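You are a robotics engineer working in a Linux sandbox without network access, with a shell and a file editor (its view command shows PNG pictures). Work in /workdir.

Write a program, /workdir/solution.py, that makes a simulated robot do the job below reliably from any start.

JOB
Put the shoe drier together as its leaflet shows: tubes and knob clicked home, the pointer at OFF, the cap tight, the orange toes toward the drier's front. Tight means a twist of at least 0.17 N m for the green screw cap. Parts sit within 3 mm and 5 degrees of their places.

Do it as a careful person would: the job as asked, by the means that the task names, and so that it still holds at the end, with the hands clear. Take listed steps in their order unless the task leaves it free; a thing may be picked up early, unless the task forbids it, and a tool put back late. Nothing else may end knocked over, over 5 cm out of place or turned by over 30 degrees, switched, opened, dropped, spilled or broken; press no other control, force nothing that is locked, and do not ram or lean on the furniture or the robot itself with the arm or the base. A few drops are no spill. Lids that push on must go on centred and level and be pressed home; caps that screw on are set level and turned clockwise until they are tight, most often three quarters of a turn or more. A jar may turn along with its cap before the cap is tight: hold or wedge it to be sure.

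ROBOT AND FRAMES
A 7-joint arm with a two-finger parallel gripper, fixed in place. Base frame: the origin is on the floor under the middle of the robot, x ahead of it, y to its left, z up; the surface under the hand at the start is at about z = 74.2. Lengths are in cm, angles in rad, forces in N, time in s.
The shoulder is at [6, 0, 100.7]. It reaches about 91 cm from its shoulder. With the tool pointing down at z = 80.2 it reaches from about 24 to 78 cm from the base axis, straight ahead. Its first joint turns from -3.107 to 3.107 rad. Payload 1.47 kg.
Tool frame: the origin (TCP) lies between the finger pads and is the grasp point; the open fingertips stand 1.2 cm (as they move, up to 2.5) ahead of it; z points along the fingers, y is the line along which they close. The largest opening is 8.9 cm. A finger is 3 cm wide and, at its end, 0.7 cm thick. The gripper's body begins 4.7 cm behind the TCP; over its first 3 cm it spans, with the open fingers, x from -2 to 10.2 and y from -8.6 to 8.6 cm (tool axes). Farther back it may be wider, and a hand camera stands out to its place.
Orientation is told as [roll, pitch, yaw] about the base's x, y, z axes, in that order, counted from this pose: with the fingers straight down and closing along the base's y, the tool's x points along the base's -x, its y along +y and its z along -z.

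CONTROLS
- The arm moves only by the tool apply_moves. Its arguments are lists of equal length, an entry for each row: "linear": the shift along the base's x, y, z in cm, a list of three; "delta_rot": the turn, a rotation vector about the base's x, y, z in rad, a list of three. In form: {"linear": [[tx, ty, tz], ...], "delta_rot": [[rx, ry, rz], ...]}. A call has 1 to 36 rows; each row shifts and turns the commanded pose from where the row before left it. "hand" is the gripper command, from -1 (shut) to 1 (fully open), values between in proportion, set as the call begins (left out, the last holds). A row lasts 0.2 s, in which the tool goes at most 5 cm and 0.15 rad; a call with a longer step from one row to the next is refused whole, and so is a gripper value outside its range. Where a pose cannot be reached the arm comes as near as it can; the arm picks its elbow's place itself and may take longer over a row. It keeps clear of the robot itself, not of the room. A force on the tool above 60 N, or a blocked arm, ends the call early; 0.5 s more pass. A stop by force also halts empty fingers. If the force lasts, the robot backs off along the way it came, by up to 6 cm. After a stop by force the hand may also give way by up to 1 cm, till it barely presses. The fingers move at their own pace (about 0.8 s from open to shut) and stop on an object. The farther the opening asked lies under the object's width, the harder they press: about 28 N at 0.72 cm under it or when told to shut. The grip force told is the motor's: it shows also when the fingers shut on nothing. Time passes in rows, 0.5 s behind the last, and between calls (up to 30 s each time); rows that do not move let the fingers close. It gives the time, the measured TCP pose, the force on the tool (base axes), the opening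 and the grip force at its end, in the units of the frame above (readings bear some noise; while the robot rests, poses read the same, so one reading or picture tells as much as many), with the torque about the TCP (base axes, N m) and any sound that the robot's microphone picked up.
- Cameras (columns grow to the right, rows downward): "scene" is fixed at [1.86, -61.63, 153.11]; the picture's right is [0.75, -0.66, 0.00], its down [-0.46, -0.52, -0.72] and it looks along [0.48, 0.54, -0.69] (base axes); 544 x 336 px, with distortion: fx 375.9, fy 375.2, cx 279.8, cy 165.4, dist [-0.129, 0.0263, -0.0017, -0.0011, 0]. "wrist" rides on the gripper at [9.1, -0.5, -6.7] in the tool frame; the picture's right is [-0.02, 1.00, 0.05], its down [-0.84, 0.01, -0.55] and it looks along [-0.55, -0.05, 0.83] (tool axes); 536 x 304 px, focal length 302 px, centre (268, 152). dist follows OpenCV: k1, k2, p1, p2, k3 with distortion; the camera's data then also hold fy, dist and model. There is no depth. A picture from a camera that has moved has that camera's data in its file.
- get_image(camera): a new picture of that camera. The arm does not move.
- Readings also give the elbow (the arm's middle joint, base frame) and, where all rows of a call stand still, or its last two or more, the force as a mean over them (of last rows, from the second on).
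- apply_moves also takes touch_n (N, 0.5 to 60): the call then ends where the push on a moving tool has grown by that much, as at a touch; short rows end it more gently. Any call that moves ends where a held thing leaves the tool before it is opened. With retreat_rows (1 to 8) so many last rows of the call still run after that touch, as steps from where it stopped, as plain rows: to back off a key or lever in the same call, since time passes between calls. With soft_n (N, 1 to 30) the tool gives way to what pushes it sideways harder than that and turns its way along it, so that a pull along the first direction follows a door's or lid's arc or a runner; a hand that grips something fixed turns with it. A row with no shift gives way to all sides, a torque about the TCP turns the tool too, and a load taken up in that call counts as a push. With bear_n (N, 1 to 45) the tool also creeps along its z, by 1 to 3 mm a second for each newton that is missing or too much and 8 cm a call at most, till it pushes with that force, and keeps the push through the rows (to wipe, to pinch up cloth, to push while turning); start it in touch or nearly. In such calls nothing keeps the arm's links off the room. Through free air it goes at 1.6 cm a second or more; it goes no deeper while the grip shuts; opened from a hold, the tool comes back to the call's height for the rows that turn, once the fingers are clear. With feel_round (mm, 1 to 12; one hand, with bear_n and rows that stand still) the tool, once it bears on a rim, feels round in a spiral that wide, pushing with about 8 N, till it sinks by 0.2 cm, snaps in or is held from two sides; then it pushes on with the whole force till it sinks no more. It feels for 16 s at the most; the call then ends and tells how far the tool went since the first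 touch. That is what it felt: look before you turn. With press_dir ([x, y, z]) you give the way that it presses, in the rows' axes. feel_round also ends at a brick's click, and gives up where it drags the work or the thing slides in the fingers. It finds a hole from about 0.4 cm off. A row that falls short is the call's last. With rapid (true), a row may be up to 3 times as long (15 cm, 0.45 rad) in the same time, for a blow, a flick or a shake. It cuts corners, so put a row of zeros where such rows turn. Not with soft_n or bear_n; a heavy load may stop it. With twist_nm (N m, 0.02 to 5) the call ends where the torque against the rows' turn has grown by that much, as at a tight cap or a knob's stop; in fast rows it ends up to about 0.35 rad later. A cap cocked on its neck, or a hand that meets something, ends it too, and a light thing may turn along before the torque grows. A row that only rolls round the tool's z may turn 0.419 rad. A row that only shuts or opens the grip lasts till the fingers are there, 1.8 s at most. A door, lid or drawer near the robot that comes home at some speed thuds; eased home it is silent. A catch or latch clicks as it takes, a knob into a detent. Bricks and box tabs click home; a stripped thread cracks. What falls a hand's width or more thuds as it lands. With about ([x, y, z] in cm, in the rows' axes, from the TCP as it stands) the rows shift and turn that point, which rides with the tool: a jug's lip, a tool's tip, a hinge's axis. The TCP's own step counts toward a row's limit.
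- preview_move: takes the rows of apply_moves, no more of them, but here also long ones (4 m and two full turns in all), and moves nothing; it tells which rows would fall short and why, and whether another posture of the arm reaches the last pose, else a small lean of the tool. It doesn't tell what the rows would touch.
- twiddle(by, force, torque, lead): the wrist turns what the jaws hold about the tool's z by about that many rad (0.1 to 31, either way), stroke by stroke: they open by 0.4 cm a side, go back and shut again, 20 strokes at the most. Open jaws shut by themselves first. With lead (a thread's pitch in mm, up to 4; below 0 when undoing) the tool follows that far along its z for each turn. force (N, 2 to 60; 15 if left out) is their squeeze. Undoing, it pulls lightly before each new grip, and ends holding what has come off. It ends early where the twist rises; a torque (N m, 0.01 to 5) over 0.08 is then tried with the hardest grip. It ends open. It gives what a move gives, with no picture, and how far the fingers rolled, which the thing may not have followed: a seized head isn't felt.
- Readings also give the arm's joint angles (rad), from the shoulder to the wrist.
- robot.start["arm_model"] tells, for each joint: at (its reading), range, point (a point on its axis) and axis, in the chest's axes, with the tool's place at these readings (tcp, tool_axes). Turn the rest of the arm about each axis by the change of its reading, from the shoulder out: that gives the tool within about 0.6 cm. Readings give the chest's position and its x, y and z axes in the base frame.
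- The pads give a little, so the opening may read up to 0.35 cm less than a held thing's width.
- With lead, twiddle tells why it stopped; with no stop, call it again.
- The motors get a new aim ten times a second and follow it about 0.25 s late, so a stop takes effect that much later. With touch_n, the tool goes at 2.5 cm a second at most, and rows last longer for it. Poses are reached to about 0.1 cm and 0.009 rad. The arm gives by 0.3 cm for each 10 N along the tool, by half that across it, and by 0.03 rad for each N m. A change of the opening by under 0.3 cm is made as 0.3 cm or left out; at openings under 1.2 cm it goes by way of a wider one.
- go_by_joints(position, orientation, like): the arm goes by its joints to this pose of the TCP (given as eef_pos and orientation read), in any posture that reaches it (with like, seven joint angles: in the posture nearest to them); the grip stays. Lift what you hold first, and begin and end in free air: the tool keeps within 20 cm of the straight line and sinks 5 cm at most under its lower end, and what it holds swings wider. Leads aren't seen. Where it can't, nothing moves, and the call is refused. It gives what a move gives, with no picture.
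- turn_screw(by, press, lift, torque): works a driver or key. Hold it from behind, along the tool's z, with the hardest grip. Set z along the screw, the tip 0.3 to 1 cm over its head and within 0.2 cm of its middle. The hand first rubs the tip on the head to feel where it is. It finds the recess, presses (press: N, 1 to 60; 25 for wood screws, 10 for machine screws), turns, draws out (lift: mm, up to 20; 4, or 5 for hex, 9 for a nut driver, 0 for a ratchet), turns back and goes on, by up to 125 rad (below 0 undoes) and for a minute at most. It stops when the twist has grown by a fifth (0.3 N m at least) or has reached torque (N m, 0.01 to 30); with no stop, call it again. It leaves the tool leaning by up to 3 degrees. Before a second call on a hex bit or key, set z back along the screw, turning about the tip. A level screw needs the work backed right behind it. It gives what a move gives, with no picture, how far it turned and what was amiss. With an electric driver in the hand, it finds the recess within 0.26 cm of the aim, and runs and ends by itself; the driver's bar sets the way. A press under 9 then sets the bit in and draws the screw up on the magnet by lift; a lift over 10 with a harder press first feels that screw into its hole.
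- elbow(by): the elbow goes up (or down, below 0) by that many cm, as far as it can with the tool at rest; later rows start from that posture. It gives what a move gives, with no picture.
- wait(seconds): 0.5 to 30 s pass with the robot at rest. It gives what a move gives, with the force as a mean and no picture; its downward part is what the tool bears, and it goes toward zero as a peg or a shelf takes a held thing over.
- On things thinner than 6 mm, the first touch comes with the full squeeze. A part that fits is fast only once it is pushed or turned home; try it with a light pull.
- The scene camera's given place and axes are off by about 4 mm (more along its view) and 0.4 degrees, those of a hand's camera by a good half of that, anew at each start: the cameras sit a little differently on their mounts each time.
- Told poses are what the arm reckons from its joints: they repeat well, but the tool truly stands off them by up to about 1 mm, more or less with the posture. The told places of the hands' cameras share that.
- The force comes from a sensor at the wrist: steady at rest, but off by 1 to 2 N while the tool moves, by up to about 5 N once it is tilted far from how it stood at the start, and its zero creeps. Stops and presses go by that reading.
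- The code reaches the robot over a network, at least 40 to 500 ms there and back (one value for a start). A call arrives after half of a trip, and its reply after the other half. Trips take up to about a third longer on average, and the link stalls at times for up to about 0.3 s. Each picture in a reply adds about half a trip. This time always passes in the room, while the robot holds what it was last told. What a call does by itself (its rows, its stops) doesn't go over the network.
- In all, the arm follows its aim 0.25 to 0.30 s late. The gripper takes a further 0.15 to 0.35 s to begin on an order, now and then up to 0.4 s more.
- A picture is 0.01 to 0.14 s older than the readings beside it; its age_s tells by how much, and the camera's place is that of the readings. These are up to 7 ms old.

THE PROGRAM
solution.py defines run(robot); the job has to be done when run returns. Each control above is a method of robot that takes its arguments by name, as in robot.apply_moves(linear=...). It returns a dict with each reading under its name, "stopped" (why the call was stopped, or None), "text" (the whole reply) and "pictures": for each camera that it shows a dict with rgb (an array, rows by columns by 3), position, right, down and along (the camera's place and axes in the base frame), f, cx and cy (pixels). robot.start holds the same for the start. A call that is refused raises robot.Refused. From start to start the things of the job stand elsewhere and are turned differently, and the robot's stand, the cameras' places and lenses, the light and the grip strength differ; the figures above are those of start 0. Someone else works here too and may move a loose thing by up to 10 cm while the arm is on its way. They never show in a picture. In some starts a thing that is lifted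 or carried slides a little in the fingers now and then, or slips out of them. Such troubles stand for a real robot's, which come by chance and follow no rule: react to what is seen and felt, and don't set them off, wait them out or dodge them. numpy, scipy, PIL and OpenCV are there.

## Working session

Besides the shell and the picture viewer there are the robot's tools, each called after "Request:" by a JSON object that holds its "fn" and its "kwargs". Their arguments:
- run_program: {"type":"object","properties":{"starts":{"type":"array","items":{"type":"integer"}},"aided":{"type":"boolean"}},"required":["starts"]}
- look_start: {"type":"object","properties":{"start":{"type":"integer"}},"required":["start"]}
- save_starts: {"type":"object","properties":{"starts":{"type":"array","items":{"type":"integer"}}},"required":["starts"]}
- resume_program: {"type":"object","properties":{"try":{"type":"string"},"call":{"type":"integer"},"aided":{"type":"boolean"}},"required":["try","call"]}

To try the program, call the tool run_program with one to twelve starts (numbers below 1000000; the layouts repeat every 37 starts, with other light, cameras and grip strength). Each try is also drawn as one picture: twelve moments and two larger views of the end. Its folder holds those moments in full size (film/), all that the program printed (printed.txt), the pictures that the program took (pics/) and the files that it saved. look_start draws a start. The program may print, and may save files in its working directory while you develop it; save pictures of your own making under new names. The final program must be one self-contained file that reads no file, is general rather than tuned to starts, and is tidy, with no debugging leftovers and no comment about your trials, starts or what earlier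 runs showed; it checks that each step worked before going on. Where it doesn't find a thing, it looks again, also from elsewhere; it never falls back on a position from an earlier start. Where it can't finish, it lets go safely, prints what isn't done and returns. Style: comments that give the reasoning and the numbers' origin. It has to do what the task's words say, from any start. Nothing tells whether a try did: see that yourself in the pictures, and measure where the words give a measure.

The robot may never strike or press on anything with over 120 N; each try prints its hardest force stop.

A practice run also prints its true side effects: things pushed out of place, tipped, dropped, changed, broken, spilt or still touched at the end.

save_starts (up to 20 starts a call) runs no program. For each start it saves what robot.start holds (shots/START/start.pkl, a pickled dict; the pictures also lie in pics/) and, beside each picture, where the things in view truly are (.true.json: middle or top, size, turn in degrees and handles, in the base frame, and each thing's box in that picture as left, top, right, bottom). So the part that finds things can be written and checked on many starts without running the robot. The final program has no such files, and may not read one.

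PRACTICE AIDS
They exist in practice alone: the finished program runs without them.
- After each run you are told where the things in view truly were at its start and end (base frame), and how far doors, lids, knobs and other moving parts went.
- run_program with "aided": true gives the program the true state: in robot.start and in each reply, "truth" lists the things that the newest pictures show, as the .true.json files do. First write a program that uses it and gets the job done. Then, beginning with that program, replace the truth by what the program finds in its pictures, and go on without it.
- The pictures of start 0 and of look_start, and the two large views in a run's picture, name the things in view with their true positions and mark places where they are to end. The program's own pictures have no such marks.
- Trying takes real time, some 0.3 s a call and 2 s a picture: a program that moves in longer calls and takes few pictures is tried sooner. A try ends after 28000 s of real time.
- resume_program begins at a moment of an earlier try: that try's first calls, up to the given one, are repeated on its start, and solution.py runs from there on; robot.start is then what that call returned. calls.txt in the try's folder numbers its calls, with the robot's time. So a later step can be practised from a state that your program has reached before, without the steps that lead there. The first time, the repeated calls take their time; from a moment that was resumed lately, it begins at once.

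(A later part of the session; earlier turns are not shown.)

View /workdir/v/a.png

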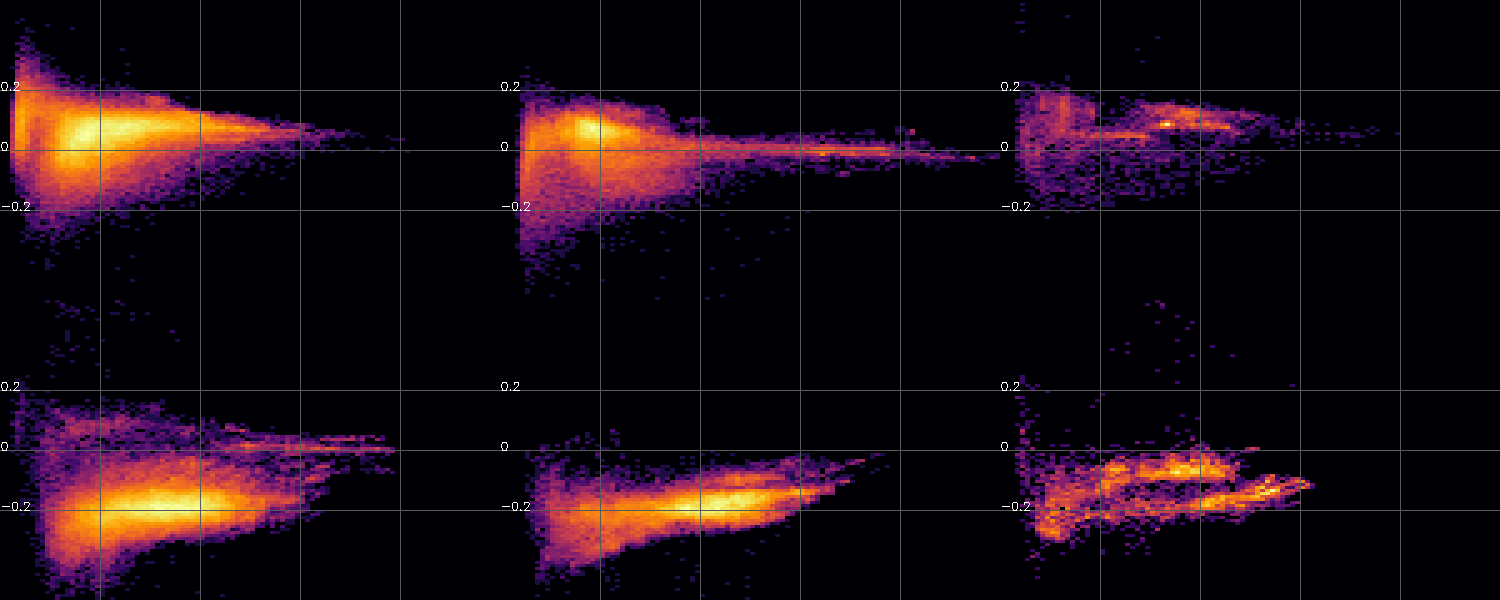

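```bash
cd /workdir && ls && wc -l src/*.py && cat build.sh ed.py nt.sh
```

```text
b1.py
b2.py
ba.py
base9.pkl
build.sh
dev.py
dev_lay.py
dv.py
e1.py
e2.py
e3.py
e4.py
e5.py
e6.py
e7.py
ed.py
exp1.py
kin0.py
lay.py
lf.py
lf2.py
lib0.py
mont.py
nt.sh
pics
pk.py
prog.py
runs
sh1.py
shots
shp.py
solution.py
src
st.py
start0
survey_collect.py
t1.py
t10.py
t11.py
t12.py
t13.py
t14.py
t15.py
t16.py
t17.py
t18.py
t19.py
t2.py
t20.py
t21.py
t22.py
t23.py
t24.py
t25.py
t26.py
t27.py
t28.py
t29.py
t3.py
t30.py
t31.py
t32.py
t4.py
t5.py
t6.py
t7.py
t8.py
t9.py
tab.py
v
    96 src/10_geometry.py
   195 src/20_shapes.py
   136 src/30_armmodel.py
   295 src/40_views.py
   241 src/50_finding.py
   117 src/60_arm.py
   255 src/70_bench.py
   199 src/80_grasps.py
    86 src/85_survey.py
   335 src/88_hand.py
   193 src/90_job.py
  2148 total
#!/bin/bash
cd /workdir; cat src/*.py > prog.py; cp prog.py solution.py
if [ "$1" = dev ]; then cat dev.py >> solution.py; fi
def sub(f,a,b):
    f='src/'+f+'.py'; s=open(f).read(); assert s.count(a)==1,(f,a,s.count(a)); open(f,'w').write(s.replace(a,b))
def between(f,a,b,new):
    f='src/'+f+'.py'; s=open(f).read(); assert s.count(a)==1,(f,a,s.count(a)); i=s.index(a); j=s.index(b,i+1) if b else len(s); open(f,'w').write(s[:i]+new+s[j:])
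#!/bin/bash
# compact notes of a run
grep '^#' runs/$1/trace.txt | grep -vE '^# base (0\.[7-9]|1\.)' | sed -E 's/^# //; s/ +/ /g; s/\[ /[/g; s/ \]/]/g; s/([0-9]\.[0-9][0-9])[0-9]+/\1/g; s/np.float64//g; s/^stock.*/stock/; s/^REFUSED ([a-z_]+).*/REFUSED \1/; s/([^0-9])0\./\1./g' | tr '\n' '|' | sed 's/|PLAN/\nPLAN/g'; echo
```

```bash
cd /workdir && cat src/90_job.py
```

```text
# ---------------------------------------------------------------------------------------------
# The job
# ---------------------------------------------------------------------------------------------

PATIENCE = 6  # so many troubles with one step, and the job is given up


class Job:
    def __init__(self, robot):
        self.arm = Arm(robot)
        self.bench = self.hand = None
        self.todo = list(STEPS)
        self.upset = set()  # kinds of which one may have fallen
        # A fit to a picture that shows too little can fail numerically; that too is a reason to look again.
        self.mishaps = (Trouble, robot.Refused, ValueError, IndexError, cv2.error)
        self.failed = []    # tool poses of this step's grasps that came to nothing

    def take_stock(self, views):
        """Finds the loose parts and the clutter; looks from more places if a part is missing."""
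        bench, steps = self.bench, [step for step in self.todo if step not in self.bench.fitted]
        if not bench.find_parts(views, steps, self.upset):
            views = views + survey(self.arm, azimuth(bench.base.t), WIDER_RINGS)
            bench.find_parts(views, steps, self.upset)
        bench.map_clutter(views)
        note("stock", [(k.name, p.t.round(1).tolist(), round(p.tilt, 1)) for k, p in bench.loose])

    def find_drier(self, views):
        """Finds the base again, wherever it may have been moved."""
        bench = self.bench
        if bench.refit_base(best_views(views, bench.base.t) or views):
            return
        known, bench.base = bench.base, search_base(views, bench.base.t, bench.base.t[2], [bench.scale])[0]
        if not bench.refit_base(best_views(views, bench.base.t) or views):
            bench.base = known
            raise Trouble("the drier's base is not to be seen")

    def check_nozzles(self):
        """Looks at the drier from all sides. Only the nozzles are not held fast, so only they can have come off."""
        bench = self.bench
        views = views_from(self.arm, round_about(bench.base.t, SAFE_HEIGHT + 6))
        self.find_drier(views)
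        for step in [step for step in bench.fitted if "nozzle" in step.name]:
            if not bench.looks_seated(step, views):
                self.forget(step)
        return views

    def forget(self, step):
        """The step's part is not in its seat after all."""
        del self.bench.fitted[step]
        self.todo = [other for other in STEPS if other in self.todo or other is step]
        self.upset.add(step.name)

    def recover(self, turn):
        """After a trouble nothing is taken for granted: everything is looked for anew, `turn` rad farther round."""
        arm, bench = self.arm, self.bench
        self.free_hand()
        views = survey(arm, azimuth(bench.base.t) + turn, RINGS)
        self.find_drier(views)
        views += self.check_nozzles()
        for step in self.todo[:1]:  # its part may sit in the seat, if only by having dropped into it
            bench.fitted[step] = step.stop
            if not (bench.looks_seated(step, views[-4:])
                    and ("nozzle" in step.name or self.hand.feels_seated(step, step.stop))):
                self.forget(step)
        self.take_stock(views)

    def plan(self, part, goals):
        bench = self.bench

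        def penalty(grasp):
            tool = part.pose @ grasp.hold
            return 1.5 * sum(norm(tool.t - bad.t) < 1 and norm(rot_vector(tool.R @ bad.R.T)) < 0.3 for bad in self.failed)

        options = [grasp._replace(cost=grasp.cost + penalty(grasp))
                   for grasp in grasps(part, bench.scale, bench.floor_under(part))]
        return choose(sorted(options, key=lambda g: g.cost), bench.obstacles(but=part), part, goals, self.arm.joints)

    def take(self, plan, insist):
        note("PLAN", plan.part.kind.name, plan.goal.t[2] > self.bench.table + 1.7 and plan.goal.tilt < 1, plan.cost, plan.grasp.cost, np.degrees(plan.grasp.lean))
        self.failed.append(plan.part.pose @ plan.grasp.hold)
        self.hand.pick(plan, insist)

    def rearrange(self, parts, insist):
        """Stands one of these parts up on a free place; failing that, lays or drags it where it is easier to take."""
        for state, part in itertools.product((UPRIGHT, LYING), parts):
            plan = self.plan(part, resting_goals(self.bench, part, state))
            if plan:
                self.take(plan, insist)
                return self.hand.put_down(plan.goal)
        for part in parts:
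            plan = drag_plan(self.bench, part)
            if plan:
                note("DRAG", plan[2], plan[0].R[:, 2])
                return self.hand.drag(part, *plan)
        raise Trouble("there is no way to take it")

    def fetch(self, step, insist):
        """Takes a part for the step so that it can be fitted, and gives its pose in the seat.

        One that has fallen over, stands far out or is hemmed in is rearranged first.
        """
        bench = self.bench
        for _ in range(10):
            parts = sorted((part for part in bench.loose if part.kind.name == step.name), key=lambda p: p.pose.tilt)
            if not parts:
                raise Trouble("it is not to be seen")
            unsure, goals = [part for part in parts if part in bench.unsure], fitting_goals(self.arm, bench, step)
            plans = [self.plan(part, goals) for part in parts if part.pose.tilt < 0.3 and part not in unsure]
            if any(plans):
                plan = min(filter(None, plans), key=lambda p: p.cost)
                self.take(plan, insist)
                return plan.goal
            if unsure:
                self.hand.inspect(unsure[0])
            else:
                self.rearrange(parts, insist)
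        raise Trouble("there is no grasp that reaches its seat")

    def install(self, step, insist):
        bench, hand = self.bench, self.hand
        if step not in bench.fitted:
            goal = self.fetch(step, insist)
            self.arm.sounds.clear()
            hand.insert(step, goal)
            bench.fitted[step] = step.stop
            hand.let_go()
            if not bench.looks_seated(step, [hand.look_at_base()]):
                raise Trouble("it is not seen in its seat")
        if step.name == "knob":
            hand.point_knob(step)
        if step.name in SNAPPING:
            hand.press(step)
        if step.name == "knob":
            hand.point_knob(step)
        if step.name == "cap":
            hand.screw(step)
        bench.fitted[step] = step.home

    def free_hand(self):
        """Leaves the hand empty and open, high over the table."""
        arm, hand = self.arm, self.hand
        try:
            if hand.held:
                arm.shut()
                if arm.opening > 0.5:
                    hand.set_aside()
        except self.mishaps:
            if hand.held and arm.opening > 0.5:
                hand.leave_here()
        if hand.grasp:
            hand.let_go()
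        rise(arm)
        arm.open(FULL_OPENING)

    def work(self):
        self.bench, views = find_base(self.arm)
        self.hand = Hand(self.arm, self.bench)
        self.take_stock(views)
        troubles = 0
        for _ in range(4 * PATIENCE):
            try:
                if troubles:
                    self.recover(0.12 * (troubles % 3 - 1))
                while self.todo:
                    self.install(self.todo[0], insist=troubles > 1)
                    self.todo.pop(0)
                    troubles, self.failed = 0, []
                self.free_hand()
                self.check_nozzles()
                if not self.todo:
                    return
                raise Trouble("it has come off again")
            except self.mishaps as trouble:
                print(f"{self.todo[0].name if self.todo else 'last look'}: {trouble}")
                note("TROUBLE", trouble if isinstance(trouble, Trouble) else __import__("traceback").format_exc()[-600:])
                troubles += 1
                self.upset.update(step.name for step in self.todo[:1])
                if troubles == PATIENCE:
                    break
        self.free_hand()


def note(*words):
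    pass


def run(robot):
    job = Job(robot)
    try:
        job.work()
    except job.mishaps as trouble:
        print(trouble)
    print("Not done: " + ", ".join(step.name for step in job.todo) if job.todo else "The shoe drier is put together.")
```

```bash
cd /workdir && cat src/88_hand.py
```

```text
# ---------------------------------------------------------------------------------------------
# Handling one part
# ---------------------------------------------------------------------------------------------

# The seats' chamfers take a part from about 0.15 cm off, and the arm lands up to 0.1 cm off its aim. Further
# tries go mostly along the hand's x, which the camera sees worst and the fingers do not fix.
TRIES = [[(0, 0), (0, 0), (0.17, 0), (-0.17, 0)],
         [(0, 0), (0, 0.15), (0, -0.15), (0.34, 0), (-0.34, 0)],
         [(0, 0), (0.2, 0.15), (-0.2, -0.15), (-0.2, 0.15), (0.2, -0.15)]]
HARDEST_PRESS = 50.0  # N; push fits take up to about 42, and the arm stops itself at 60
TIGHT = 0.45          # N m; the job asks for 0.17, and the seal alone can rub with 0.3 before the cap is down
THREAD_LEAD = 0.048   # cm for each rad


class Hand:
    """Fetches parts and fits them."""

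    def __init__(self, arm, bench):
        self.arm, self.bench = arm, bench
        self.held = None   # a Part, in the tool's frame
        self.grasp = None  # the Grasp, as long as the fingers are round a part

    def in_hand(self):
        return Part(self.held.kind, self.arm.tool @ self.held.pose)

    def travel(self, goal, joints=None):
        arm = self.arm
        joints = any_posture(goal) if joints is None else joints
        if joints is None:
            raise Trouble("the place is out of reach")
        for stop in self.bench.obstacles().route((arm.aim, arm.joints), (goal, joints), arm.opening, self.held):
            arm.swing(*stop)

    def look_at_base(self):
        """A picture by which the base's pose is brought up to date: it is light, and shifts as it is worked on."""
        view = self.arm.look()
        if not self.bench.refit_base([view], [self.in_hand()] if self.held else []):
            raise Trouble("the base is no longer where it was seen")
        return view

    # ----- Taking and leaving -----

    def inspect(self, part):
        """Looks for a loose part anew, from close by: from afar the two ends of a fallen one look much alike."""
        arm, bench, middle = self.arm, self.bench, part.pose(part.kind.middle)
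        obstacles, views = bench.obstacles(), []
        for poses in zip(*(round_about(middle, middle[2] + height) for height in (14, 19, 24, 30))):
            stops = [(pose, joints) for pose, joints in filter(None, map(within_reach, poses))
                     if arm.would_see(pose, middle) and obstacles.clearance(joints, FULL_OPENING) >= ROOMY]
            if stops:
                self.travel(*stops[0])
                arm.open(FULL_OPENING)
                views.append(arm.look())
        bench.loose.remove(part)
        scores = bench.search(part.kind.name, 1, views, True, Grid(middle - 8, middle + 8, FINE.cell))
        note("inspect", scores, len(views), scores and (bench.loose[-1].pose.t, bench.loose[-1].pose.R[:, 2]), part.pose.t, part.pose.R[:, 2])
        if len(views) < 2:  # it cannot be seen any better than it was
            bench.loose.append(part)
        elif max(scores, default=0) < LIKELY:
            bench.mistaken.append(part)
            raise Trouble("from close by, it is not where it seemed to be")
        bench.unsure.discard(bench.loose[-1])

    def drag(self, part, tool, joints, shift):
        """Draws a part along its floor under the shut fingertips."""
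        arm, bench = self.arm, self.bench
        arm.shut()
        self.travel(tool.raised(HOVER), joints)
        arm.glide(arm.trimmed(arm.aim), still=2)
        arm.tare()
        if not arm.touch(arm.aim.raised(-HOVER - 1), 3, step=0.15):
            raise Trouble("it was not felt under the fingertips")
        arm.lean(6)
        arm.move(arm.aim.shifted(shift), step=0.4, touch_n=15)
        arm.glide(arm.aim.backed(3), step=1.0)
        bench.loose.remove(part)
        bench.loose.append(Part(part.kind, part.pose.shifted(shift)))
        bench.unsure.add(bench.loose[-1])

    def pick(self, plan, insist):
        """With `insist`, a place just confirmed from above is trusted even if the close look is unclear."""
        arm, bench, kind, grasp = self.arm, self.bench, plan.part.kind, plan.grasp
        self.travel((plan.part.pose @ grasp.hold).backed(grasp.back + 1), plan.pick_joints)
        arm.open(grasp.opening)
        pose = bench.refit_loose(plan.part, arm.look())
        if pose is None and not insist:
            raise Trouble("it is no longer where it was seen")
        tool = (pose or plan.part.pose) @ grasp.hold
        arm.glide(arm.trimmed(tool.backed(grasp.back)))
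        self.grasp = grasp
        if arm.touch(arm.aim.backed(-grasp.back), 6, step=0.4):
            raise Trouble("the fingers met something on their way to it")
        self.grip()
        # The pads centre the part and square it up; only along them does the hand's small error remain.
        self.held = Part(kind, grasp.hold.inverse().shifted(arm.tool.local(tool.t) * [1, 0, 1]))
        bench.loose.remove(plan.part)
        arm.glide(arm.aim.raised(grasp.lift), step=1.0)

    def grip(self):
        self.arm.shut()
        note("grip", self.arm.opening - self.grasp.width)
        if abs(self.arm.opening - self.grasp.width) > 0.8:  # on a nozzle's curved flanks the pads may bear elsewhere
            raise Trouble("the fingers did not close on it as planned")

    def let_go(self):
        """Opens the fingers a little and draws them off what they are round."""
        arm, grasp = self.arm, self.grasp
        self.held = self.grasp = None
        if arm.opening < grasp.opening - 0.3:
            arm.open(max(arm.opening, grasp.width) + RELEASE)
        arm.glide(arm.aim.backed(grasp.back), step=1.0)

    def put_down(self, goal):
        """Sets the held part down on the mat."""
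        arm, part = self.arm, Part(self.held.kind, goal)
        self.travel(goal.raised(2) @ self.held.pose.inverse())
        if not arm.touch(arm.aim.raised(-3), 3, step=0.2):
            raise Trouble("the mat was not felt under it")
        self.bench.loose.append(part)
        if goal.tilt > 0.3:
            self.bench.unsure.add(part)  # it may roll as it is let go
        self.let_go()

    def set_aside(self):
        """Draws the held part out of wherever it is, and puts it on a free place."""
        arm, bench, hold = self.arm, self.bench, self.held.pose.inverse()
        arm.move(arm.aim.raised(5), step=1.0)
        obstacles, options = bench.obstacles(), []
        for state in (UPRIGHT, LYING):
            for cost, goal, drop in resting_goals(bench, self.in_hand(), state)(self.grasp):
                tool = goal @ hold
                way = obstacles.corridor([tool.raised(drop), tool, tool.backed(self.grasp.back)], arm.opening + RELEASE)
                if way:
                    options.append((cost + way[0], goal))
            if options:
                return self.put_down(min(options, key=lambda option: option[0])[1])
        raise Trouble("there is no free place to put it")

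    def leave_here(self):
        """The last resort: the held part is lowered onto whatever is under it, so that it does not fall."""
        arm = self.arm
        arm.move(arm.aim.raised(self.bench.table - arm.aim.t[2]), step=0.4, touch_n=3)
        self.let_go()

    # ----- Setting a part into its seat. `mouth` is its pose there, in the base's frame. -----

    def over(self, mouth, height, offset=(0.0, 0.0)):
        """The tool's pose that holds the part this high over the mouth, shifted along the hand's x and y."""
        tool = (self.bench.base @ mouth).raised(height) @ self.held.pose.inverse()
        return tool.shifted(offset[0] * np.cross(UP, tool.R[:, 1]) + offset[1] * tool.R[:, 1])

    def depth(self, mouth):
        return (self.bench.base @ mouth).t[2] - self.in_hand().pose.t[2]

    def gauge(self, ledge, aside):
        """Measures how the part sits in the fingers, since it may have slid or swivelled on the way.

        The slanting camera cannot tell a slide along the fingers from a shift across them, so the part is
        first lowered onto its seat's rim, which gives its height. It is set `aside` toward one finger,
        where the touch cannot swivel it.
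        """
        arm, kind = self.arm, self.held.kind
        if arm.touch(arm.trimmed(self.over(ledge, 0.6, aside)), 3, step=0.15):
            arm.glide(arm.aim.raised(0.5))
        view = self.look_at_base()
        arm.glide(arm.trimmed(self.over(ledge, -self.depth(ledge), aside)))
        if not arm.touch(arm.aim.raised(-1.8), 2.5, step=0.1):
            raise Trouble("the rim of its seat was not felt")
        note("touch", -self.depth(ledge))
        felt = view.tool @ arm.tool.inverse() @ self.in_hand().pose.raised(self.depth(ledge))
        arm.glide(arm.aim.raised(0.7))
        # The pads square up every part but the orange nozzle, whose flanks are rounded.
        skew = 0.012 if kind.name == "orange nozzle" else 0.003
        # A wide search finds a swivelled part but may be misled by shadows: it counts only if it is plainly better.
        fits = [fit_pose(felt, [view], part_matcher(kind, count=400), reaches,
                         (0.1, 0.06, 0.01, 0.003, swivel * (0.3 if kind.round else 1), skew), view.tool.backed(-1))
                for reaches, swivel in (((2, 2, 1.5), 0.02), ((14, 10, 7, 5, 3, 2, 1.5), 0.08))]
        fit = fits[1] if fits[1].support > fits[0].support + 0.08 else fits[0]
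        note("held", np.array([f.support for f in fits]), (fit.pose.t - felt.t)[:3] @ view.tool.R[:, :2], rot_vector(fit.pose.R @ felt.R.T) @ view.tool.R[:, 1])
        pose = with_pointer(kind, fit.pose if fit.support > 0.6 else felt, [view])
        self.held = Part(kind, view.tool.inverse() @ pose)

    def sink(self, mouth, depth):
        """Lowers the part for as long as it gets on under a light push, and tells whether that is this deep."""
        arm, reached = self.arm, 0.0
        while True:
            arm.touch(arm.aim.raised(self.depth(mouth) - depth - 0.5), 5, step=0.15)
            note("sink", self.depth(mouth) - depth, ((self.in_hand().pose.t - (self.bench.base @ mouth).t) * [1, 1, 0]) @ arm.tool.R[:, :2])
            if self.depth(mouth) > max(depth - 0.2, 0.6 * depth):
                return True
            if self.depth(mouth) < reached + 0.07:
                return False
            reached = self.depth(mouth)
            for _ in range(3):  # it has caught on the chamfer or rubs in the hole: let that guide it
                arm.lean(11, pliant=True)

    def insert(self, step, goal):
        arm, bench = self.arm, self.bench
        mouth, ledge = (Pose(bench.base.R.T @ goal.R, bench.seat(step, z).t) for z in (step.mouth, step.rim))
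        # A dark foot is held toward the camera, so that it shows against the white top and not against its hole.
        # The cap has 0.45 cm of play round the cedar block.
        aside = (0.9 if step.rim == 0 else 0.0, 1.0 if step.name == "cap" else 0.6)
        high = self.over(ledge, 3.0, aside)
        self.travel(high if any_posture(high) is not None else self.over(ledge, HOVER, aside))
        for offsets in TRIES:
            self.look_at_base()
            self.gauge(ledge, aside)
            arm.glide(arm.trimmed(self.over(ledge, 0.5)), still=2)
            arm.tare()
            self.look_at_base()
            for again, offset in enumerate(offsets):
                start = arm.trimmed(self.over(mouth, 0.35, offset))  # trimmed by where the last try landed
                if again:
                    arm.glide(arm.aim.raised(max(0.4, start.t[2] + 0.2 - arm.aim.t[2])), step=0.5)
                if not arm.touch(start, 4, step=0.2) and self.sink(mouth, (step.mouth - step.stop) * bench.scale):
                    return
            arm.glide(arm.aim.raised(self.depth(ledge) + HOVER), step=0.5)
            arm.glide(arm.trimmed(self.over(ledge, HOVER, aside)))
        raise Trouble("it does not go into its seat")

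    # ----- Making it fast -----

    def snapped(self):
        """A catch snaps as it takes, and pops if it comes off again."""
        return [sound for sound in self.arm.sounds if sound in ("snap", "pop")][-1:] == ["snap"]

    def touch_top(self, step):
        """Sets the shut fingers on the step's part, and tells how far it stands proud of its home; None if
        there is no part to be felt."""
        arm, bench = self.arm, self.bench
        top = bench.base(bench.seat(step, step.home).t) + bench.kinds[step.name].height * UP
        tool, joints = pressing_pose(top, bench.obstacles(but=step), arm.aim)
        self.travel(tool.raised(HOVER), joints)
        arm.shut()
        arm.tare()
        felt = arm.touch(arm.trimmed(tool.raised(-0.6)), 3, step=0.15)
        note("top", arm.tool.t[2] - tool.t[2])
        return arm.tool.t[2] - tool.t[2] if felt else None

    def feels_seated(self, step, height):
        """Whether the step's part is there, and no higher than this."""
        proud = self.touch_top(step)
        self.arm.glide(self.arm.aim.raised(3))
        return proud is not None and -0.3 < proud < (height - step.home) * self.bench.scale + 0.27

    def press(self, step):
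        """Pushes on the part's top, harder and harder, until it snaps in."""
        arm = self.arm
        if self.touch_top(step) is None:
            raise Trouble("it is not felt in its seat")
        clear = arm.aim.raised(3)
        for _ in range(24):
            if self.snapped() or arm.force[2] > HARDEST_PRESS - 2:
                break
            arm.lean(HARDEST_PRESS)
        note("pressed", arm.force.round(), arm.sounds)
        arm.glide(clear, step=0.5)
        if not self.snapped():
            raise Trouble("it did not click home")

    def straddle(self, step, tips):
        """Brings the upright, open fingers round the step's round part, their tips this high over its foot."""
        arm, (kind, pose) = self.arm, self.bench.fitted_part(step)
        width = 2 * kind.sections[0, 1]
        tool = Pose(rot_z(hand_yaw(arm.aim)) @ TOOL_DOWN, pose.t).raised(tips + tip_ahead(width))
        self.grasp = Grasp(0, None, 0, width, width + RELEASE, kind.height - tips + 1.5, 0)
        arm.open(width + RELEASE)
        arm.glide(arm.trimmed(tool.raised(arm.tool.t[2] - tool.t[2])))
        if arm.touch(arm.trimmed(tool), 6, step=0.4):
            raise Trouble("the fingers met something on their way to it")

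    def room_to_turn(self, step, sign):
        """How far the upright hand can turn about the step's part, clockwise (sign -1) or the other way."""
        arm, obstacles = self.arm, self.bench.obstacles(but=step)

        def free(turn):
            joints = arm.joints - sign * turn * np.eye(7)[6]  # the last joint turns against the hand's yaw
            inward = abs(joints[6]) < max(1.7, abs(arm.joints[6]))
            return inward and obstacles.clearance(joints, self.grasp.opening) > 0.1

        return max(itertools.takewhile(free, np.arange(0.1, 4.7, 0.1)), default=0.0)

    def point_knob(self, step):
        """Checks the pointer while the knob still sits loose on its shaft, and turns it to OFF."""
        arm, bench = self.arm, self.bench
        for tolerance in np.radians([2, 2, 3, 3.5]):
            view = self.look_at_base()
            off = pointer_turn(*bench.fitted_part(step), [view])
            note("pointer", off and np.degrees(off))
            if off is None:
                raise Trouble("its pointer is not to be seen")
            if abs(off) < tolerance:
                return
            self.straddle(step, 0.5)
            self.grip()
            arm.glide(arm.aim.turned(-off * UP, arm.aim.t), turn=0.05)
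            self.let_go()
        raise Trouble("its pointer does not stay at OFF")

    def screw(self, step):
        """Screws the cap down stroke by stroke, and tightens it."""
        arm = self.arm
        self.straddle(step, 0.75)
        clockwise = self.room_to_turn(step, -1)
        stroke = min(clockwise + self.room_to_turn(step, 1), 3.0)
        if stroke < 0.5:
            raise Trouble("there is no room to turn it")
        start = arm.aim.turned(max(0.0, stroke - clockwise) * UP, arm.aim.t)
        for _ in range(math.ceil(20 / stroke)):  # the thread is less than two turns long
            arm.glide(start, still=2)
            arm.tare()
            self.grip()
            arm.lean(7)
            end = arm.aim.turned(-stroke * UP, arm.aim.t).raised(-THREAD_LEAD * stroke)
            if arm.move(end, turn=0.1, twist_nm=0.1) and self.tighten():
                break
            arm.open(self.grasp.opening)
        else:
            raise Trouble("it does not get tight")
        self.let_go()
        if not self.feels_seated(step, step.home):
            raise Trouble("it is tight but not down")

    def tighten(self):
        """Turns on in small steps, as a stopped stroke springs back. Pushing down keeps the base from turning along."""
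        arm, twists = self.arm, []
        for _ in range(3):
            arm.lean(14)
        while len(twists) < 40 and max(twists, default=0) < TIGHT:
            arm.glide(arm.aim.turned(-0.015 * UP, arm.tool.t), still=2)
            twists.append(arm.twist)
        note("twists", np.array(twists))
        return twists[-1] >= TIGHT or np.mean(twists[-4:]) > 0.21  # pads that slip short of TIGHT have done enough
```

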